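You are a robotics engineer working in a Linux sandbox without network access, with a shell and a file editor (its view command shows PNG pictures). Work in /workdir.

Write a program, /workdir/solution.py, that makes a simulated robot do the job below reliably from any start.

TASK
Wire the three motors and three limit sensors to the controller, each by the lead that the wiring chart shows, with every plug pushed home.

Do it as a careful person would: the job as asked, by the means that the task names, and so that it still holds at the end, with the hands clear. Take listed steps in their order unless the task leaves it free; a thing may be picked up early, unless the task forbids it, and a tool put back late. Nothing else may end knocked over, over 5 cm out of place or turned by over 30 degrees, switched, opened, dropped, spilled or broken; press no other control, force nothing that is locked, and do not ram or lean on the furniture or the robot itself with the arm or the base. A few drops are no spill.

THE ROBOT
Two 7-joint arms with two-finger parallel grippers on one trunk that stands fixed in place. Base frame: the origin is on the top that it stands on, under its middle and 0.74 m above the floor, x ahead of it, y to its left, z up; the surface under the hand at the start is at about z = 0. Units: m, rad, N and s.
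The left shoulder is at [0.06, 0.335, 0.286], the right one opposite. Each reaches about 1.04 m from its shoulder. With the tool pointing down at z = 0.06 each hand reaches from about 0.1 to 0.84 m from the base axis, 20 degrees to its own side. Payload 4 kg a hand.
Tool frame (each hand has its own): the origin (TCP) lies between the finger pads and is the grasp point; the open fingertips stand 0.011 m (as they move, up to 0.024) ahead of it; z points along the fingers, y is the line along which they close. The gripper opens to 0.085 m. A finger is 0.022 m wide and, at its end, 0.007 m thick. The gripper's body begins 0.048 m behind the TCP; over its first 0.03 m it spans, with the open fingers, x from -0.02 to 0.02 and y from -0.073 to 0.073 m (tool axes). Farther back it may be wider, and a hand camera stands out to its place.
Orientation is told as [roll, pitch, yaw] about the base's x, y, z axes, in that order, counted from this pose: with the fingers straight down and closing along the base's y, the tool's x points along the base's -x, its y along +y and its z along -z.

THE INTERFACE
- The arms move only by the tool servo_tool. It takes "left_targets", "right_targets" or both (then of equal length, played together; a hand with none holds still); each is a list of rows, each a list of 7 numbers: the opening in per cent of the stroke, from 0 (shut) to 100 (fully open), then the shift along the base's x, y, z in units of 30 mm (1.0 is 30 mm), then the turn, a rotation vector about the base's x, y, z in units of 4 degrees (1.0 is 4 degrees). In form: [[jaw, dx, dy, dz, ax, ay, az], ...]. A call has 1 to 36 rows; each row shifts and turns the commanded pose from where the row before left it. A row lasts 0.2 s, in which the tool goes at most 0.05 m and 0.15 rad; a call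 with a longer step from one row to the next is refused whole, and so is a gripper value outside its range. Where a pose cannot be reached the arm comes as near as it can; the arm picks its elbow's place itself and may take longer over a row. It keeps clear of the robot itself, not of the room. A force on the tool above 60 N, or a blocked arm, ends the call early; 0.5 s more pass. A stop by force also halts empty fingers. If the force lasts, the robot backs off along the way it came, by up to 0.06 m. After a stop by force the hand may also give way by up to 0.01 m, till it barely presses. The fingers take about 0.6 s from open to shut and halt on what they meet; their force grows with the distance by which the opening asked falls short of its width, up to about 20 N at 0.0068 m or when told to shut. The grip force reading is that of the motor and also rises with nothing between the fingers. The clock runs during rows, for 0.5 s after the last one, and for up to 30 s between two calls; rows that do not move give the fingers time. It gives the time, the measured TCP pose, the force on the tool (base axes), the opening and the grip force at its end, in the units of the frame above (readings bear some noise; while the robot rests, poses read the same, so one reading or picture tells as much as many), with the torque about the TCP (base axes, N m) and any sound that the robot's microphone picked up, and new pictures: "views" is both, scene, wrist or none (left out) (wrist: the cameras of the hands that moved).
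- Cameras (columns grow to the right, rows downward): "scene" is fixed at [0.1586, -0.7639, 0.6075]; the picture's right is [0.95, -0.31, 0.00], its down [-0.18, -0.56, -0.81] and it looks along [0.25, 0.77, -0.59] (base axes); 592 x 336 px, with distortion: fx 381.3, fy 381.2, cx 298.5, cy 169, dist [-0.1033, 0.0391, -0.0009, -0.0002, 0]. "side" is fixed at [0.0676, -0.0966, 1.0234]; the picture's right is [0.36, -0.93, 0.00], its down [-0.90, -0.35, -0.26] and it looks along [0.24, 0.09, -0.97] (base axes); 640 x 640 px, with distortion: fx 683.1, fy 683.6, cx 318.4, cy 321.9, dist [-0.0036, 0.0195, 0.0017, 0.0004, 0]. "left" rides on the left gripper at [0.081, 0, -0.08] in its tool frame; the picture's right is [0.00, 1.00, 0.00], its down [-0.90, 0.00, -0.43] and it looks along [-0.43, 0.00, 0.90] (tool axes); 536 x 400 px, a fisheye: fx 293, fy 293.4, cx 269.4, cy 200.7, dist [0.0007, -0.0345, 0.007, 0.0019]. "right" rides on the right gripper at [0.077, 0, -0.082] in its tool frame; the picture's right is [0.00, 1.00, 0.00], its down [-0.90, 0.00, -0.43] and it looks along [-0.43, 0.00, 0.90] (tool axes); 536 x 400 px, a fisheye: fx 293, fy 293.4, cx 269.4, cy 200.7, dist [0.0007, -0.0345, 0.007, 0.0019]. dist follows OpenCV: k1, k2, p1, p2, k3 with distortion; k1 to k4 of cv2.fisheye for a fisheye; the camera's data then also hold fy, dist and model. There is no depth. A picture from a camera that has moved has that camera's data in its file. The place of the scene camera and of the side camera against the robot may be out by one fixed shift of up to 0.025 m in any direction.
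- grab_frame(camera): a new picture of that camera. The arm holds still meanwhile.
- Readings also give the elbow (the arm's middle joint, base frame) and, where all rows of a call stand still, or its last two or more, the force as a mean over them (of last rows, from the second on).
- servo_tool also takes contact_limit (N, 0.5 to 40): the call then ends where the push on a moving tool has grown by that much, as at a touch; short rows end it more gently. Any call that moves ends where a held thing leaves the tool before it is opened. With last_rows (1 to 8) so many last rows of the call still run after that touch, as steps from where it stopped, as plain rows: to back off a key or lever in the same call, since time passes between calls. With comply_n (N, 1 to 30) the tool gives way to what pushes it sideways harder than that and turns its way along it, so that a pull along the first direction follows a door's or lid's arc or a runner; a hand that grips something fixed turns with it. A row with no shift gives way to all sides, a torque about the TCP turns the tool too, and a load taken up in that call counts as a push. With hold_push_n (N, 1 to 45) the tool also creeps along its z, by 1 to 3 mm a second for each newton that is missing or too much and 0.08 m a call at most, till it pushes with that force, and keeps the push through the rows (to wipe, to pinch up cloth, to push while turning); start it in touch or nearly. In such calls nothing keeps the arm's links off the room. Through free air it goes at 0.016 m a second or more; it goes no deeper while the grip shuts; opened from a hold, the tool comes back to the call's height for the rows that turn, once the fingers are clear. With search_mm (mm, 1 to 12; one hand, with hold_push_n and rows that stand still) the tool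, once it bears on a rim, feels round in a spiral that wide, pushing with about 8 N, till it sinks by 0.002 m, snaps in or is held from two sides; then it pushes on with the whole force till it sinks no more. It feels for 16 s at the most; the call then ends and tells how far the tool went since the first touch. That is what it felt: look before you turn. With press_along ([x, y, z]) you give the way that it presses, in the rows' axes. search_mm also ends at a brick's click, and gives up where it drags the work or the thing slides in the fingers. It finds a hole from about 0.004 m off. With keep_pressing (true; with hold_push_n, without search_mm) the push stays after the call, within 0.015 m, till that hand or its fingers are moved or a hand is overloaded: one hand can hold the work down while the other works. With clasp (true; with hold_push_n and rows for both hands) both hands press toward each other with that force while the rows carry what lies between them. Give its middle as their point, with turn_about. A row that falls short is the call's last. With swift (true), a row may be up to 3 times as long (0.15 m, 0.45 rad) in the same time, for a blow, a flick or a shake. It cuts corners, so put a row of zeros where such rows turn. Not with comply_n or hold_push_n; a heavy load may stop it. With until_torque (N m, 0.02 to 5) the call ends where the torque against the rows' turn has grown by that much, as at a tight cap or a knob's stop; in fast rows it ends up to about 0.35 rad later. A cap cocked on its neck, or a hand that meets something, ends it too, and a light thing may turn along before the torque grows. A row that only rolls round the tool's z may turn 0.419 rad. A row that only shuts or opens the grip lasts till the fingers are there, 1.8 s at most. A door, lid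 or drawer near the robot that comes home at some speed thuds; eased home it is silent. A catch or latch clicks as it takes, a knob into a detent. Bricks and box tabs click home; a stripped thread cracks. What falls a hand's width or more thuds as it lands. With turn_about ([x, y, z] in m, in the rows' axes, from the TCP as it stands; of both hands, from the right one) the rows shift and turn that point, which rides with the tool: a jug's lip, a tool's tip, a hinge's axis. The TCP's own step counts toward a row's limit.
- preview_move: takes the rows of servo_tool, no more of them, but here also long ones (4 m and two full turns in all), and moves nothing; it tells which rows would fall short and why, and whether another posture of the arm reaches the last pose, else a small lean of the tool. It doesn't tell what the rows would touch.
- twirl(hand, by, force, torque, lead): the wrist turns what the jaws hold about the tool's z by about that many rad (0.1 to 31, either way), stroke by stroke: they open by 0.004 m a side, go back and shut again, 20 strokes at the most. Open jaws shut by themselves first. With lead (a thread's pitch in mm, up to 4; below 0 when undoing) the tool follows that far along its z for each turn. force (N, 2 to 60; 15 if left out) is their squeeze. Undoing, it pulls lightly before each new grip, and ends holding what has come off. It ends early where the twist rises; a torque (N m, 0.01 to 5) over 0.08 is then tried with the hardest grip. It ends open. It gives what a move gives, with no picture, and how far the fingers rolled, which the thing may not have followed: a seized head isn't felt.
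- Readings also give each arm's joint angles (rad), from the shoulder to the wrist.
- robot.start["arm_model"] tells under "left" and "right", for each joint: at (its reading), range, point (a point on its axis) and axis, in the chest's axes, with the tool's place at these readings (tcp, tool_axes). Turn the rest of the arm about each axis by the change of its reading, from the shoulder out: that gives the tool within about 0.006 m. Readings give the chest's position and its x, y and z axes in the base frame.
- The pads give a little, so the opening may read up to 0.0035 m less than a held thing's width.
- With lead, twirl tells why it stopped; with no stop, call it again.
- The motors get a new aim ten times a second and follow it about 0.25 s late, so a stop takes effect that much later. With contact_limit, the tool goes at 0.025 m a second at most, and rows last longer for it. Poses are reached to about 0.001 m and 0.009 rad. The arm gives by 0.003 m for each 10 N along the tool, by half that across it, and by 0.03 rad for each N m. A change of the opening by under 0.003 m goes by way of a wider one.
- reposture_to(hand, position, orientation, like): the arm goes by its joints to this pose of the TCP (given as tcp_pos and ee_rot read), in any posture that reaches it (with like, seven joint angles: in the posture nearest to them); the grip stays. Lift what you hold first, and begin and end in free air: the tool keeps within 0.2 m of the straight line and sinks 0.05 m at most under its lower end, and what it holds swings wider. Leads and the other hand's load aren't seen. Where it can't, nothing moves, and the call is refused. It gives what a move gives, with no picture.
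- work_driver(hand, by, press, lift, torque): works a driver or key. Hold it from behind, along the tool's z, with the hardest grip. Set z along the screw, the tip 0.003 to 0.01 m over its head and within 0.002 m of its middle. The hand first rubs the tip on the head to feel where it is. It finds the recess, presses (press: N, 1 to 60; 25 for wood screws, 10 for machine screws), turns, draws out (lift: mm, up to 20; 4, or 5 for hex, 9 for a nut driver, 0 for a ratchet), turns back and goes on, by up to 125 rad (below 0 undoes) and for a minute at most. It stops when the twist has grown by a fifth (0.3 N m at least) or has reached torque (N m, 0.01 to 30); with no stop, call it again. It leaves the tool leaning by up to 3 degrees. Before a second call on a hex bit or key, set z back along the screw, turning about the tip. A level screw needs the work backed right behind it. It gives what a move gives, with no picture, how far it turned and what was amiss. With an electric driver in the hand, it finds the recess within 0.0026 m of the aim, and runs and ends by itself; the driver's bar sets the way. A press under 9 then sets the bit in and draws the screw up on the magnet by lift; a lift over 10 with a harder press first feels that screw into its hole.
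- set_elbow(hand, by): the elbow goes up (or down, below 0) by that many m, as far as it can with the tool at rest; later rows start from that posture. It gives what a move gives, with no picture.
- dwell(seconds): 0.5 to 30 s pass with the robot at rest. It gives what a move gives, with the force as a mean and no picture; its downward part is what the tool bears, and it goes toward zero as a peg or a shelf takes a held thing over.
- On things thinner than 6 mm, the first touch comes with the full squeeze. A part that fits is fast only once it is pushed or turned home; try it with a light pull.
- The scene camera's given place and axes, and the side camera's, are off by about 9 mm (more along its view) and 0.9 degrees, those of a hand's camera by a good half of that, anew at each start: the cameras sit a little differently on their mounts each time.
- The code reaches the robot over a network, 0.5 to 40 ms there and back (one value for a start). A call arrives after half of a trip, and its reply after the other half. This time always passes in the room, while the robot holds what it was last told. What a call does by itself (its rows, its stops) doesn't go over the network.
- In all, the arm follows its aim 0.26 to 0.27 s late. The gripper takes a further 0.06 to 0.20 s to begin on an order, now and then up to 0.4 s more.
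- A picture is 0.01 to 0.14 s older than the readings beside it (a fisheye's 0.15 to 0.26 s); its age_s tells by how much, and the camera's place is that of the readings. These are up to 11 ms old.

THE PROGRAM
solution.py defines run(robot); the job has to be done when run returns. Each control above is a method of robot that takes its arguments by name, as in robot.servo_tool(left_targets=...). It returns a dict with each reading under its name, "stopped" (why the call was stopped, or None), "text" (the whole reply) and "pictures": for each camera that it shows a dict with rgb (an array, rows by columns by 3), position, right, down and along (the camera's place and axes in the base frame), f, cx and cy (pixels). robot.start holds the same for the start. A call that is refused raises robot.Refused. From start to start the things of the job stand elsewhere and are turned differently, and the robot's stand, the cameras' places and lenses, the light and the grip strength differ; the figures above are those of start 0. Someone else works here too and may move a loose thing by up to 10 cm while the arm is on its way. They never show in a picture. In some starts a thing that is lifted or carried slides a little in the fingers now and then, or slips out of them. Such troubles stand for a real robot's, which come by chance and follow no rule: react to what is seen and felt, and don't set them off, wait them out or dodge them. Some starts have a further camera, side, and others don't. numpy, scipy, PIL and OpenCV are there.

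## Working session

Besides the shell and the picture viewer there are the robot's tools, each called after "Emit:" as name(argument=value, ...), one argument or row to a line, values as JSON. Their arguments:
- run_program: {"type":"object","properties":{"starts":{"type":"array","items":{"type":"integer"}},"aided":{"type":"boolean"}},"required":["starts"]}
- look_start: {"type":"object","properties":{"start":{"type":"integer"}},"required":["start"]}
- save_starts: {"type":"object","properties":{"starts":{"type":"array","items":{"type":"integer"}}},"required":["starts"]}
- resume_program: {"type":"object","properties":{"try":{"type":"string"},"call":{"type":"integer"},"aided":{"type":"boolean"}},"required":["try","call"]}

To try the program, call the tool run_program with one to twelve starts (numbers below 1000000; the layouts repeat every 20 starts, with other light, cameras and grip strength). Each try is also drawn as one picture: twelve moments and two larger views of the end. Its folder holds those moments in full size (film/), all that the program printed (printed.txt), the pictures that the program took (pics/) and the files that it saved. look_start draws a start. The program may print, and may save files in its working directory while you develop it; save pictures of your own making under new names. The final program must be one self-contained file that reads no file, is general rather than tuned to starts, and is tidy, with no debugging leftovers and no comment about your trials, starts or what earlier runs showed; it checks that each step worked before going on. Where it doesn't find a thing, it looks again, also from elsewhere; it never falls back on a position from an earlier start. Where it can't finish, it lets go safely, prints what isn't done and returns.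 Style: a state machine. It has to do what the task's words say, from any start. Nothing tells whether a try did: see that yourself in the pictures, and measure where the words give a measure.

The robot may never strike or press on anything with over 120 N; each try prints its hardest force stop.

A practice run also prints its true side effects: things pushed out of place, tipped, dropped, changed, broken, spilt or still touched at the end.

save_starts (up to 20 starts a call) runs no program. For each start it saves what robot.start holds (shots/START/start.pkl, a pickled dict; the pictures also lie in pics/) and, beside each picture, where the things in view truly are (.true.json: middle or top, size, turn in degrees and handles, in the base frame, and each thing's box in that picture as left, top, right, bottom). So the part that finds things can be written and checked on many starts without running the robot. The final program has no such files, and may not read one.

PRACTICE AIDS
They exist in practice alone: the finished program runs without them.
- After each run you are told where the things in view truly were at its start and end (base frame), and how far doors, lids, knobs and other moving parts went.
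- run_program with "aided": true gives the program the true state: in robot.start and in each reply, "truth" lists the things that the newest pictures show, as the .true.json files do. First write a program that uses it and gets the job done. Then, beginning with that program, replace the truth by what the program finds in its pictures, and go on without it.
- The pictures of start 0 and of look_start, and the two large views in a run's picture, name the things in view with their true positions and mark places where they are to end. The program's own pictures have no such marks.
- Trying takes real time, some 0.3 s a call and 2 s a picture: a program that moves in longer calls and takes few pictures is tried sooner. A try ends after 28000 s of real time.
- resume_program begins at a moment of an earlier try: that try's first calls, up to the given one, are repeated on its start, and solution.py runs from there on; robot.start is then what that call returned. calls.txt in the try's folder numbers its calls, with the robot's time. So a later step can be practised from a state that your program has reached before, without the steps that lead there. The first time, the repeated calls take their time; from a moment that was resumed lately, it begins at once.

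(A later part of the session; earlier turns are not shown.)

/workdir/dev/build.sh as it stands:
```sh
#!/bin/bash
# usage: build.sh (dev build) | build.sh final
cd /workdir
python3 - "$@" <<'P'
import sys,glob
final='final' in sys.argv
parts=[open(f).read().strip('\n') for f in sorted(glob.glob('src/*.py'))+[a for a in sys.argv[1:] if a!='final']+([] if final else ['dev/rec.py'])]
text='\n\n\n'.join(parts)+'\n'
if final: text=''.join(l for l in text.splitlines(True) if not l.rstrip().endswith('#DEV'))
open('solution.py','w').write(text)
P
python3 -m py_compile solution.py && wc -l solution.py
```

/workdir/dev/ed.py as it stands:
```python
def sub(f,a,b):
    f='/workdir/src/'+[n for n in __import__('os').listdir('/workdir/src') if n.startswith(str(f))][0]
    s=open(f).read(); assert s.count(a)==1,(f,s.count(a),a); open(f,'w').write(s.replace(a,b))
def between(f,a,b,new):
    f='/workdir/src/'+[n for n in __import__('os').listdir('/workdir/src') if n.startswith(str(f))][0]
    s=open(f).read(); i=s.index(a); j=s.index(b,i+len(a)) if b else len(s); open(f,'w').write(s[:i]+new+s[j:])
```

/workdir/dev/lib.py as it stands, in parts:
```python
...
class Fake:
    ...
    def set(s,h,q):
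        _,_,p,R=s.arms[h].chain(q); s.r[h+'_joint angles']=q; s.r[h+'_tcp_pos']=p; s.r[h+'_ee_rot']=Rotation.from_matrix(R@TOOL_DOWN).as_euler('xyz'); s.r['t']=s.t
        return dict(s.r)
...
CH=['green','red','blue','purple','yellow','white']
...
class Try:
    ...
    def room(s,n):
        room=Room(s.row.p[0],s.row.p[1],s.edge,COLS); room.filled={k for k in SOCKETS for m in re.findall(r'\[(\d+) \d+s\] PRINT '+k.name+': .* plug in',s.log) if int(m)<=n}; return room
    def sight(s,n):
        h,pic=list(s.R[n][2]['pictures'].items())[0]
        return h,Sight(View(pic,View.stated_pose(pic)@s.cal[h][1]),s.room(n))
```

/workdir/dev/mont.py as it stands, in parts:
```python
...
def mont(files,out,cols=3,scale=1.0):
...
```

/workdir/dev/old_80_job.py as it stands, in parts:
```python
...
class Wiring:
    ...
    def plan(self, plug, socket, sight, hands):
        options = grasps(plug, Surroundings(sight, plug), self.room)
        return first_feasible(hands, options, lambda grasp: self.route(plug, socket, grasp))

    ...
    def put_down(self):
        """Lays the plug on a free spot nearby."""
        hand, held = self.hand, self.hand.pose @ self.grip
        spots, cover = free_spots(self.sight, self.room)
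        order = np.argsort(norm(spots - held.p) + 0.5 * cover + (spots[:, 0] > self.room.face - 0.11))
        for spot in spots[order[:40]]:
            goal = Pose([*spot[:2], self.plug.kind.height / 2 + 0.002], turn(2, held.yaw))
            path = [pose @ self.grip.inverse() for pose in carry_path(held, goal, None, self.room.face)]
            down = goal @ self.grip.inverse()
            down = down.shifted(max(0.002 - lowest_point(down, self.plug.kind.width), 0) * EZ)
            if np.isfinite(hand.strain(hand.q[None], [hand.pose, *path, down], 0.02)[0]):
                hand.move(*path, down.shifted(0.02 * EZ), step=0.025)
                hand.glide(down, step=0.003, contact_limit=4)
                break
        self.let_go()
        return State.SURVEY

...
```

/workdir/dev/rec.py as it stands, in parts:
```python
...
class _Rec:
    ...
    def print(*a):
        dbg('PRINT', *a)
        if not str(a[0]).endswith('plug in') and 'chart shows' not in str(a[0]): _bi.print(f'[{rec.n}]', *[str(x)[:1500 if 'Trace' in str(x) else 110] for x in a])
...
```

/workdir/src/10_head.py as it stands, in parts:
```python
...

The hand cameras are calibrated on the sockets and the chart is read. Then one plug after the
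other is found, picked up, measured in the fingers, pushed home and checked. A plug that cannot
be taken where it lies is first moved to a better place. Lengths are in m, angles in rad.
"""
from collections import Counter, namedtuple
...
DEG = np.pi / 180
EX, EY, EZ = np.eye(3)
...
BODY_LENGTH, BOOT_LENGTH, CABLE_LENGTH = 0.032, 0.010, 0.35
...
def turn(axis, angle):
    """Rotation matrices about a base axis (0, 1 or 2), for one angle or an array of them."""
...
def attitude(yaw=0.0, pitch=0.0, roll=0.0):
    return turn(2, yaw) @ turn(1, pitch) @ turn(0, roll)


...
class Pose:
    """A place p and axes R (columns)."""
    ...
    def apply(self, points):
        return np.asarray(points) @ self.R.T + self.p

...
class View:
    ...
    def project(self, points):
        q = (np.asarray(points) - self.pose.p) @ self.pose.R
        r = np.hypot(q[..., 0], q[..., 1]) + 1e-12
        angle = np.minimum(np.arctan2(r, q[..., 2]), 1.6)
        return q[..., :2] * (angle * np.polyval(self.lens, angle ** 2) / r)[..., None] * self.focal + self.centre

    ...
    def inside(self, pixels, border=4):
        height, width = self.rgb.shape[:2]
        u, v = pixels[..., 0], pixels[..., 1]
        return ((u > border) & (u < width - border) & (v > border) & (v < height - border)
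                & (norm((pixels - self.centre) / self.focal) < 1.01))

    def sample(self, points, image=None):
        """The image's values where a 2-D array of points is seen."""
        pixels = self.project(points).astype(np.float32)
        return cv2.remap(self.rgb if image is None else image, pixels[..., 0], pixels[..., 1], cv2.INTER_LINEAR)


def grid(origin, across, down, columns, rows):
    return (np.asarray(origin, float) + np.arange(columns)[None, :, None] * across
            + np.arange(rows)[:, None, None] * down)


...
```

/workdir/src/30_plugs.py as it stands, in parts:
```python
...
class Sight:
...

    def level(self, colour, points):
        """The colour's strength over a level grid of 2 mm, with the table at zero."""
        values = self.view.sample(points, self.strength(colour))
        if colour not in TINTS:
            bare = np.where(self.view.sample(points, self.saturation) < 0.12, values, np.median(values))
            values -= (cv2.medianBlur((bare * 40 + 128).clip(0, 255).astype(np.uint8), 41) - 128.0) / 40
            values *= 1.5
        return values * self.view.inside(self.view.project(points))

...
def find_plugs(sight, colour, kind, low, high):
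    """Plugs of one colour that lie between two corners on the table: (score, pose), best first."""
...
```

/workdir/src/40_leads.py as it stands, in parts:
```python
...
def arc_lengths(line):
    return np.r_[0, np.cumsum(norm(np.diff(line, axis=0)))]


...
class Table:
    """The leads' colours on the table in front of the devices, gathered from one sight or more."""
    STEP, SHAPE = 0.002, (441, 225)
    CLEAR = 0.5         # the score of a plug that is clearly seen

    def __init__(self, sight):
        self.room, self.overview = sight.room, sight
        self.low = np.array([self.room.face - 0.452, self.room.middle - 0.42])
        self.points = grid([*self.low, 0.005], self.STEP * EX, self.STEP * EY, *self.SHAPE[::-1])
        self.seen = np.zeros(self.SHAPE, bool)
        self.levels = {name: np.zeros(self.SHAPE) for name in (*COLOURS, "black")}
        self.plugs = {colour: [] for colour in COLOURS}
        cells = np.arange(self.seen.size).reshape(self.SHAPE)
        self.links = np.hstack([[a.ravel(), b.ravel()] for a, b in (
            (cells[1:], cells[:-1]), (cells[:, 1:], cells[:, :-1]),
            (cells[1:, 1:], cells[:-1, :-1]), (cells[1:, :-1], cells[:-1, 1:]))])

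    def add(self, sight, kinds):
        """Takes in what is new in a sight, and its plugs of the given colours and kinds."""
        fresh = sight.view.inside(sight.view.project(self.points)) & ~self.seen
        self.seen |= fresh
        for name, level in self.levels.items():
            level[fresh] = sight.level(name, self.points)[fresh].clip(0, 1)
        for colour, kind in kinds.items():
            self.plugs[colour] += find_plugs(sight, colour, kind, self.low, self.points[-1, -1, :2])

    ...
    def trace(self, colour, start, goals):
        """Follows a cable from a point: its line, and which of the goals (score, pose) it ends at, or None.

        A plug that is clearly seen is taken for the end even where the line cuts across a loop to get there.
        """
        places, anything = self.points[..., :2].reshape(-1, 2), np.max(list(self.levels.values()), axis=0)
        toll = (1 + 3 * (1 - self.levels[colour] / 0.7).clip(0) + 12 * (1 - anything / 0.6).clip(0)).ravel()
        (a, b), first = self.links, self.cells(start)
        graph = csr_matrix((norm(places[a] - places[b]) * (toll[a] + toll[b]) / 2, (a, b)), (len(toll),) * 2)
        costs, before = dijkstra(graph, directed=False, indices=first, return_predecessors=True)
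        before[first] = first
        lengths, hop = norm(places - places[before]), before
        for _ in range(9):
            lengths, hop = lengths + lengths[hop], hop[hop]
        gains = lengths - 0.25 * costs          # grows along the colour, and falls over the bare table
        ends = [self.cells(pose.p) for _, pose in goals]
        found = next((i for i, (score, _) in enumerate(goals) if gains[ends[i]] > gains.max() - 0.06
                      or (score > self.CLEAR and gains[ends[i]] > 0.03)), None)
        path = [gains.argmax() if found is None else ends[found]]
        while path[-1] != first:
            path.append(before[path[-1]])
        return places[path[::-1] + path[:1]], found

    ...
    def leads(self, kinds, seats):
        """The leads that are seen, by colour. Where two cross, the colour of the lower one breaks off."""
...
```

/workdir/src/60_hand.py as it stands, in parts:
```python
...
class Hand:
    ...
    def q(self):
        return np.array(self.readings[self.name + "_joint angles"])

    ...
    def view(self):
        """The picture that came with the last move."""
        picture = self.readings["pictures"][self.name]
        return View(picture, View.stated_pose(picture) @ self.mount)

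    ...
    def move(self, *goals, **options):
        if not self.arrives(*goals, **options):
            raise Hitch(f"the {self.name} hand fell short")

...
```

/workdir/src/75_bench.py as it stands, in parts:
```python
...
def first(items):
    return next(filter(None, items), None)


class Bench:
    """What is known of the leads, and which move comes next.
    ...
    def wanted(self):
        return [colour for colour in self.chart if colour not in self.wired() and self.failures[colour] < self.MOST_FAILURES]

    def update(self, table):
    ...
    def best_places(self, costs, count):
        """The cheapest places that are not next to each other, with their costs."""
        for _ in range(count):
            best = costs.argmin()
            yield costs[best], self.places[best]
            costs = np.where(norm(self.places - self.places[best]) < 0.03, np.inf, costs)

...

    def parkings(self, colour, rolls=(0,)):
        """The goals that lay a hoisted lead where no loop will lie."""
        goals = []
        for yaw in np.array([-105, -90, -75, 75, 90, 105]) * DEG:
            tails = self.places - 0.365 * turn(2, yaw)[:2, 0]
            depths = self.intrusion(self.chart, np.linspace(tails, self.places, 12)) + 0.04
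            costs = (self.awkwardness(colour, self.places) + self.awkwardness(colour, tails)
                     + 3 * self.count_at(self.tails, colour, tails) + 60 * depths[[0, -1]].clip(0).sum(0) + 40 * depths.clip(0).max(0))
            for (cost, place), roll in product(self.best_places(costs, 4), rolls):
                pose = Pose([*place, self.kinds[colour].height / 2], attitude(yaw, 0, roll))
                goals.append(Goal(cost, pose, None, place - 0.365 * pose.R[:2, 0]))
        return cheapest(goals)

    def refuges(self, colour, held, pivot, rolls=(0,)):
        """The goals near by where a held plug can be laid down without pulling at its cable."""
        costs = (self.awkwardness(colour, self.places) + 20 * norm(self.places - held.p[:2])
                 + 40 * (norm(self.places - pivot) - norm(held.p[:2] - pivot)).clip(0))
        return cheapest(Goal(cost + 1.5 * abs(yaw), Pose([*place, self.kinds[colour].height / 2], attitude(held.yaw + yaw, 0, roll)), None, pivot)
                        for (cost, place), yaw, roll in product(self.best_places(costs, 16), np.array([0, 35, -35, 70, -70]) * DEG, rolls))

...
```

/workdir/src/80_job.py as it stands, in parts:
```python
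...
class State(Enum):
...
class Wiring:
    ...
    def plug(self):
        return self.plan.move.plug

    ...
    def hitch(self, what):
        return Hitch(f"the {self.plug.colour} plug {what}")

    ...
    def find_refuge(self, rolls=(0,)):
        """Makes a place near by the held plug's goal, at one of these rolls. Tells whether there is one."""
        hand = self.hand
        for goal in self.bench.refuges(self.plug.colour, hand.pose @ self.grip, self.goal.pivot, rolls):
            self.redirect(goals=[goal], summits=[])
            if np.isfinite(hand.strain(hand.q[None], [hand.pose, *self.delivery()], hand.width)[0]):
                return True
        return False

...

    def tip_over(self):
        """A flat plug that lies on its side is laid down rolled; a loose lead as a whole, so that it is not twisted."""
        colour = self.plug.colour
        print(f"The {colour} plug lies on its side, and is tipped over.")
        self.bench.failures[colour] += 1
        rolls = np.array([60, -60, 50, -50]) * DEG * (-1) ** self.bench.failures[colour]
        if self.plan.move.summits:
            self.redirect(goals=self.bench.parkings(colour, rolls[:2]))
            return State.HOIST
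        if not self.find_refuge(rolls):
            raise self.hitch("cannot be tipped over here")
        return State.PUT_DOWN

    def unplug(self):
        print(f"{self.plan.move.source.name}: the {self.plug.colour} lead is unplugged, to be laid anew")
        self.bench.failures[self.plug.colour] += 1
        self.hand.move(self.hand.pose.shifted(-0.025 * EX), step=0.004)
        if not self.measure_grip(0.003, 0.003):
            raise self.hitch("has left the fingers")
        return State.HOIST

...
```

View /workdir/v/a.png

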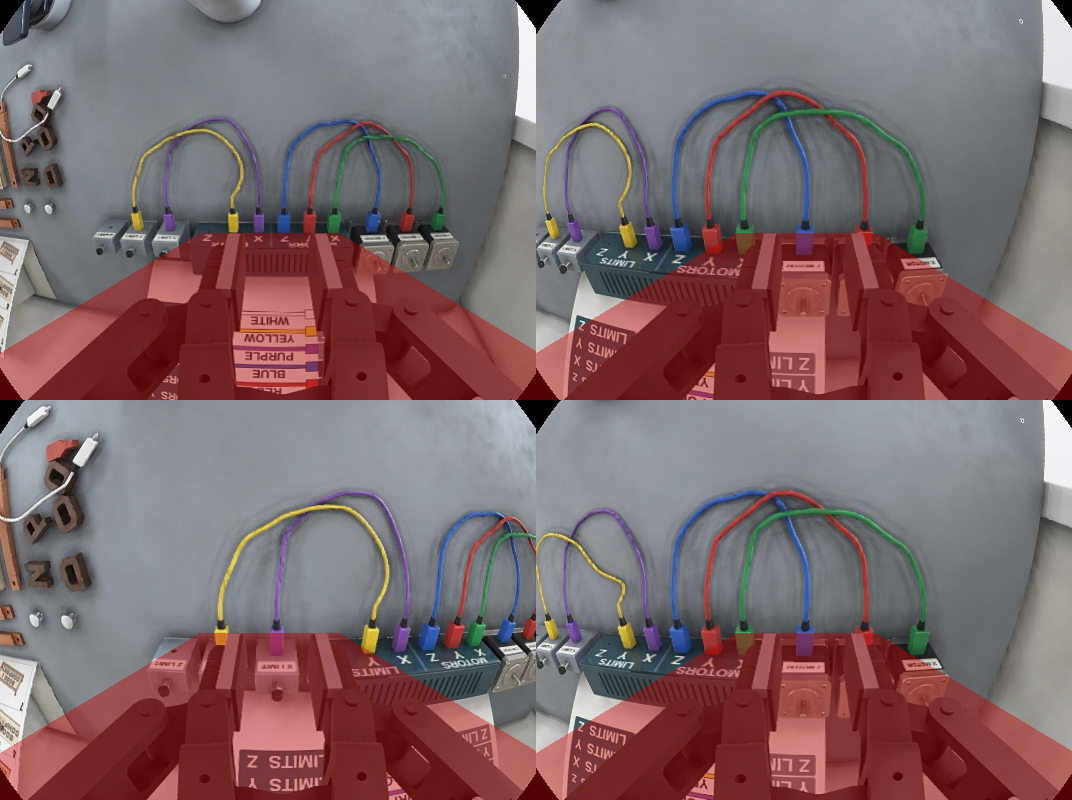

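```bash
cd /workdir/dev; cat > p7.py <<'P'
from ed import *
sub('30','''    def level(self, colour, points):''','''    def shows(self, points):
        """Which points are in the picture, and not behind the hand's own fingers."""
        pixels = self.view.project(points)
        across, down = np.moveaxis(pixels - self.view.centre, -1, 0)
        return self.view.inside(pixels) & (down < 29 + 0.6 * (abs(across) - 70).clip(0))

    def level(self, colour, points):''')
sub('40','0.002, (441, 225)','0.002, (466, 225)')
sub('40','self.room.middle - 0.42])','self.room.middle - 0.47])')
sub('40','fresh = sight.view.inside(sight.view.project(self.points)) & ~self.seen','fresh = sight.shows(self.points) & ~self.seen')
sub('40','''            self.plugs[colour] += find_plugs(sight, colour, kind, self.low, self.points[-1, -1, :2])''',
'''            found = find_plugs(sight, colour, kind, self.low, self.points[-1, -1, :2])
            self.plugs[colour] += [(score, pose) for score, pose in found if sight.shows(pose.p)]''')
between('80','    def tip_over(self):','    def unplug','''    def tip_over(self):
        """A flat plug that lies on its side is laid down rolled, to the one side and the other by turns."""
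        colour = self.plug.colour
        print(f"The {colour} plug lies on its side, and is tipped over.")
        self.bench.failures[colour] += 1
        if not self.find_refuge(np.array([60, -60, 50, -50]) * DEG * (-1) ** self.bench.failures[colour]):
            raise self.hitch("cannot be tipped over here")
        return State.PUT_DOWN

''')
sub('80','''        hand = self.hand
        for goal in self.bench.refuges(self.plug.colour, hand.pose @ self.grip, self.goal.pivot, rolls):
''','''        hand, held = self.hand, self.hand.pose @ self.grip
        pivot = held.apply(-CABLE_LENGTH * EX)[:2] if self.plan.move.summits else self.goal.pivot
        for goal in self.bench.refuges(self.plug.colour, held, pivot, rolls):
''')
sub('75','def parkings(self, colour, rolls=(0,)):','def parkings(self, colour):')
sub('75','''            for (cost, place), roll in product(self.best_places(costs, 4), rolls):
                pose = Pose([*place, self.kinds[colour].height / 2], attitude(yaw, 0, roll))
''','''            for cost, place in self.best_places(costs, 4):
                pose = Pose([*place, self.kinds[colour].height / 2], turn(2, yaw))
''')
P
python3 p7.py; cat > t63.py <<'P'
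from t36 import *
import sys
def leads_at(T,n):
    h,s=T.sight(n); room=s.room; b=Bench(room,CH); t=Table(s); t.add(s,{c:b.kinds[c] for c in b.wanted()}); b.update(t)
    return [(c[0], round(float(arc_lengths(l.line)[-1]), 2), sum(p is not None for p in l.plugs)) for c, l in b.leads.items()]
for d in sorted(glob.glob('/workdir/runs/'+sys.argv[1]+'_*')):
    run,st=int(d.split('/')[-1][:3]),int(d.split('start')[1])
    try: T=Try(run,st)
    except Exception: continue
    k=0;N=0
    for m in re.finditer(r'STATE SURVEY\n(?:.*(?:draw in|REFUSED).*\n)*\[(\d+) \d+s\] survey (.*)',T.log):
        n=int(m[1]); old=[x[:3] for x in eval(m[2])]; new=leads_at(T,n); N+=1
        o={x[0]:x for x in old}; w={x[0]:x for x in new}
        diff=[(o.get(c),w.get(c)) for c in set(o)|set(w) if c not in o or c not in w or o[c][2]!=w[c][2] or abs(o[c][1]-w[c][1])>0.03]
        if diff: print(run,st,n,diff); k+=1
    print(run,st,N,k,flush=True)
P
(python3 t63.py 028 > /tmp/a.txt &  python3 t63.py 026 > /tmp/b.txt; wait); cat /tmp/a.txt /tmp/b.txt | cut -c1-150
```

```text
28 240 20 0
28 242 42 [(None, ('p', 0.1, 1))]
28 242 88 [(None, ('p', 0.1, 1))]
28 242 127 [(None, ('p', 0.09, 1))]
28 242 166 [(None, ('p', 0.1, 1))]
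28 242 203 [(None, ('p', 0.1, 1))]
28 242 236 [(None, ('p', 0.1, 1))]
28 242 279 [(None, ('p', 0.09, 1))]
28 242 310 [(None, ('p', 0.1, 1))]
28 242 350 [(None, ('p', 0.1, 1))]
28 242 382 [(None, ('p', 0.1, 1))]
28 242 414 [(None, ('p', 0.1, 1))]
28 242 433 [(None, ('p', 0.1, 1))]
28 242 465 [(None, ('p', 0.1, 1))]
28 242 502 [(None, ('p', 0.07, 2))]
28 242 534 [(None, ('p', 0.1, 1))]
28 242 554 [(None, ('p', 0.09, 1))]
28 242 572 [(None, ('p', 0.1, 1))]
28 242 593 [(None, ('p', 0.07, 2))]
28 242 611 [(None, ('p', 0.1, 1))]
28 242 20 19
28 285 0 0
28 287 53 [(('y', 0.18, 1), ('y', 0.12, 1))]
28 287 82 [(('y', 0.26, 1), ('y', 0.3, 1))]
28 287 110 [(('y', 0.18, 1), ('y', 0.29, 1))]
28 287 127 [(('y', 0.18, 1), ('y', 0.09, 1))]
28 287 157 [(('y', 0.23, 1), ('y', 0.14, 1))]
28 287 181 [(('y', 0.23, 1), ('y', 0.09, 1))]
28 287 191 [(('y', 0.2, 1), ('y', 0.42, 2))]
28 287 210 [(('y', 0.19, 1), ('y', 0.42, 2))]
28 287 231 [(('y', 0.2, 1), ('y', 0.42, 2))]
28 287 263 [(('y', 0.2, 1), ('y', 0.42, 2))]
28 287 287 [(('y', 0.19, 1), ('y', 0.43, 2))]
28 287 307 [(('y', 0.2, 1), ('y', 0.42, 2))]
28 287 457 [(None, ('w', 0.09, 1))]
28 287 475 [(None, ('w', 0.09, 1))]
28 287 493 [(None, ('w', 0.1, 1))]
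28 287 509 [(('w', 0.06, 1), ('w', 0.1, 1))]
28 287 524 [(('w', 0.08, 1), ('w', 0.07, 2))]
28 287 23 17
26 246 19 0
26 249 130 [(('w', 0.66, 2), ('w', 0.84, 2))]
26 249 301 [(('y', 0.4, 1), ('y', 0.43, 2))]
26 249 325 [(('y', 0.37, 0), ('y', 0.4, 1))]
26 249 333 [(('y', 0.37, 0), ('y', 0.39, 1))]
26 249 363 [(('y', 0.37, 0), ('y', 0.39, 1))]
26 249 14 5
26 259 13 0
26 270 233 [(('r', 0.4, 1), ('r', 0.0, 0))]
26 270 13 1
```

```bash
cd /workdir/dev; cat > t64.py <<'P'
from t36 import *
import sys
ims=[]
for a in sys.argv[1:]:
    run,st,n=map(int,a.split(',')); T=Try(run,st)
    h,s=T.sight(n); room=s.room; b=Bench(room,CH); t=Table(s); t.add(s,{c:b.kinds[c] for c in b.wanted()}); b.update(t)
    P=grid([room.face+0.02,room.middle+0.47,0.005],-EY/950,-EX/950,900,400); im=s.view.sample(P); im[~s.shows(P)]//=2
    u=lambda q:np.stack([(room.middle+0.47-q[...,1])*950,(room.face+0.02-q[...,0])*950],-1).round().astype(np.int32)
    for l in b.leads.values():
        cv2.polylines(im,[u(l.line)],False,(0,0,0),1,cv2.LINE_AA)
        for p in l.plugs:
            if p: cv2.arrowedLine(im,tuple(u(p.pose.p)),tuple(u(p.pose.apply([.04,0,0]))),(255,0,255),1,cv2.LINE_AA)
    cv2.putText(im,a,(3,390),0,0.7,(255,255,0),2); ims.append(im); print(a,sorted(k.name for k in room.filled),{c:[(round(float(x),2),tuple((p.p[:2]*1000).astype(int).tolist())) for x,p in v[:3]] for c,v in t.plugs.items() if v})
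mont(ims,2)
P
python3 t64.py 26,249,130 26,249,301 26,249,325 26,270,233; grep -n "^\[22[0-9] \|^\[23[0-3] " ../runs/026_start270/log.txt | grep "PRINT\|STATE\|seat" | cut -c1-120
```

```text
26,249,130 ['MOTORS X', 'X MOTOR', 'Z MOTOR'] {'red': [(0.68, (215, -198)), (0.67, (169, 197)), (0.42, (222, -489))], 'yellow': [(0.64, (260, -72)), (0.47, (248, -414)), (0.38, (264, -375))], 'blue': [(0.67, (150, -118)), (0.66, (472, 113)), (0.39, (347, 87))], 'purple': [(0.67, (266, 162)), (0.67, (367, -223))], 'white': [(0.76, (389, -294)), (0.33, (272, -493)), (0.32, (448, -526))]}
26,249,301 ['LIMITS X', 'LIMITS Z', 'MOTORS X', 'MOTORS Z', 'X LIMIT', 'X MOTOR', 'Z LIMIT', 'Z MOTOR'] {'red': [(0.66, (215, -198)), (0.66, (169, 198)), (0.4, (222, -489))], 'yellow': [(0.65, (296, -16)), (0.62, (470, -300)), (0.36, (427, -292))]}
26,249,325 ['LIMITS X', 'LIMITS Y', 'LIMITS Z', 'MOTORS X', 'MOTORS Z', 'X LIMIT', 'X MOTOR', 'Z LIMIT', 'Z MOTOR'] {'red': [(0.67, (215, -198)), (0.65, (169, 197)), (0.41, (223, -489))], 'yellow': [(0.63, (471, -300)), (0.51, (470, -123)), (0.39, (426, -295))]}
26,270,233 ['LIMITS X', 'LIMITS Y', 'MOTORS Y', 'X LIMIT', 'Y LIMIT', 'Y MOTOR'] {'green': [(0.58, (205, 504)), (0.49, (396, 157)), (0.21, (384, 181))], 'blue': [(0.63, (252, 286)), (0.58, (323, 679)), (0.33, (263, 326))], 'white': [(0.79, (231, 536)), (0.77, (190, 138)), (0.5, (129, 660))]}
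216:[223 552s] STATE PUSH_HOME
221:[226 557s] STATE RELEASE
222:[229 561s] seat MOTORS Y 0.89 (0.2 -0.3 0.0 | 0.0 0.0 0.0)
223:[229 561s] PRINT MOTORS Y: red plug in
224:[229 561s] STATE SURVEY
226:[233 569s] STATE CHOOSE
229:[233 569s] STATE APPROACH
```

View /workdir/v/a.png

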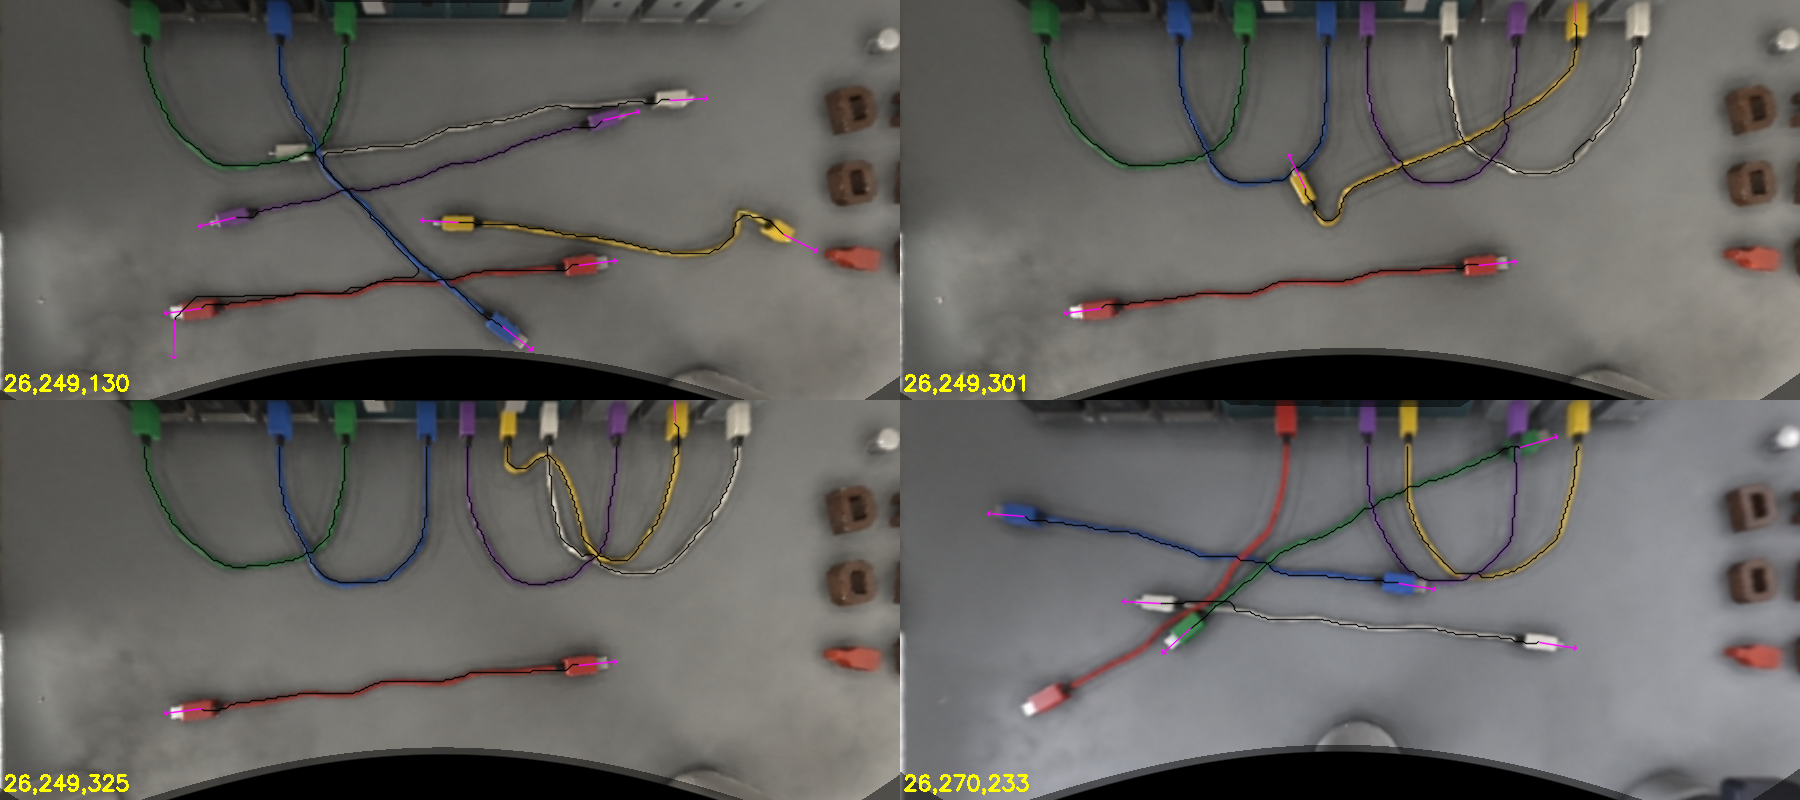

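```bash
cd /workdir/dev; cat > p8.py <<'P'
from ed import *
sub('40','''        gains = lengths - 0.25 * costs          # grows along the colour, and falls over the bare table
''','''        gains = lengths - 0.25 * costs          # grows along the colour, and falls over the bare table
        gains[lengths > CABLE_LENGTH + 0.13] = -np.inf
''')
sub('10','''The hand cameras are calibrated on the sockets and the chart is read. Then one plug after the
other is found, picked up, measured in the fingers, pushed home and checked. A plug that cannot
be taken where it lies is first moved to a better place. Lengths are in m, angles in rad.
''','''The hand cameras are calibrated on the sockets and the chart is read. Then one lead after the other
is lifted clear by one plug, laid down on top of the rest and plugged in; its other plug is swung
round to the second socket. Each plug is measured in the fingers, pushed home and checked. Leads
that are in the way, or cannot be taken as they lie, are moved first. Lengths are in m, angles in rad.
''')
P
python3 p8.py; python3 t64.py 26,249,130 >/dev/null; python3 t63.py 027 | grep -v "^27 [0-9]* [0-9]* [0-9]*$" | cut -c1-120 | head -30; ./build.sh
```

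```text
27 256 267 [(('w', 0.65, 2), ('w', 0.44, 1))]
27 265 155 [(None, ('p', 0.15, 2))]
27 265 198 [(None, ('p', 0.14, 1))]
27 265 235 [(('p', 0.26, 1), ('p', 0.15, 2))]
27 265 264 [(None, ('p', 0.15, 1))]
27 265 301 [(None, ('p', 0.15, 1))]
27 265 346 [(('p', 0.26, 1), ('p', 0.14, 2))]
27 265 373 [(None, ('p', 0.15, 2))]
27 265 394 [(('p', 0.26, 1), ('p', 0.15, 2))]
27 265 404 [(None, ('p', 0.16, 1))]
27 265 430 [(None, ('p', 0.15, 1))]
27 265 456 [(('p', 0.26, 0), ('p', 0.15, 1))]
27 272 48 [(('w', 0.41, 1), ('w', 0.45, 2))]
27 272 75 [(('w', 0.39, 0), ('w', 0.42, 1))]
27 272 125 [(('w', 0.38, 0), ('w', 0.41, 1))]
27 272 150 [(('w', 0.39, 0), ('w', 0.41, 1))]
27 272 180 [(('w', 0.39, 0), ('w', 0.41, 1))]
27 272 204 [(('w', 0.39, 0), ('w', 0.42, 1))]
27 272 237 [(('w', 0.39, 0), ('w', 0.41, 1))]
27 272 261 [(('w', 0.39, 0), ('w', 0.42, 1))]
27 272 292 [(('w', 0.39, 0), ('w', 0.41, 1))]
27 272 315 [(('w', 0.39, 0), ('w', 0.42, 1))]
27 272 344 [(('w', 0.39, 0), ('w', 0.41, 1))]
27 290 359 [(('w', 0.4, 1), ('w', 0.43, 0))]
1931 solution.py
```

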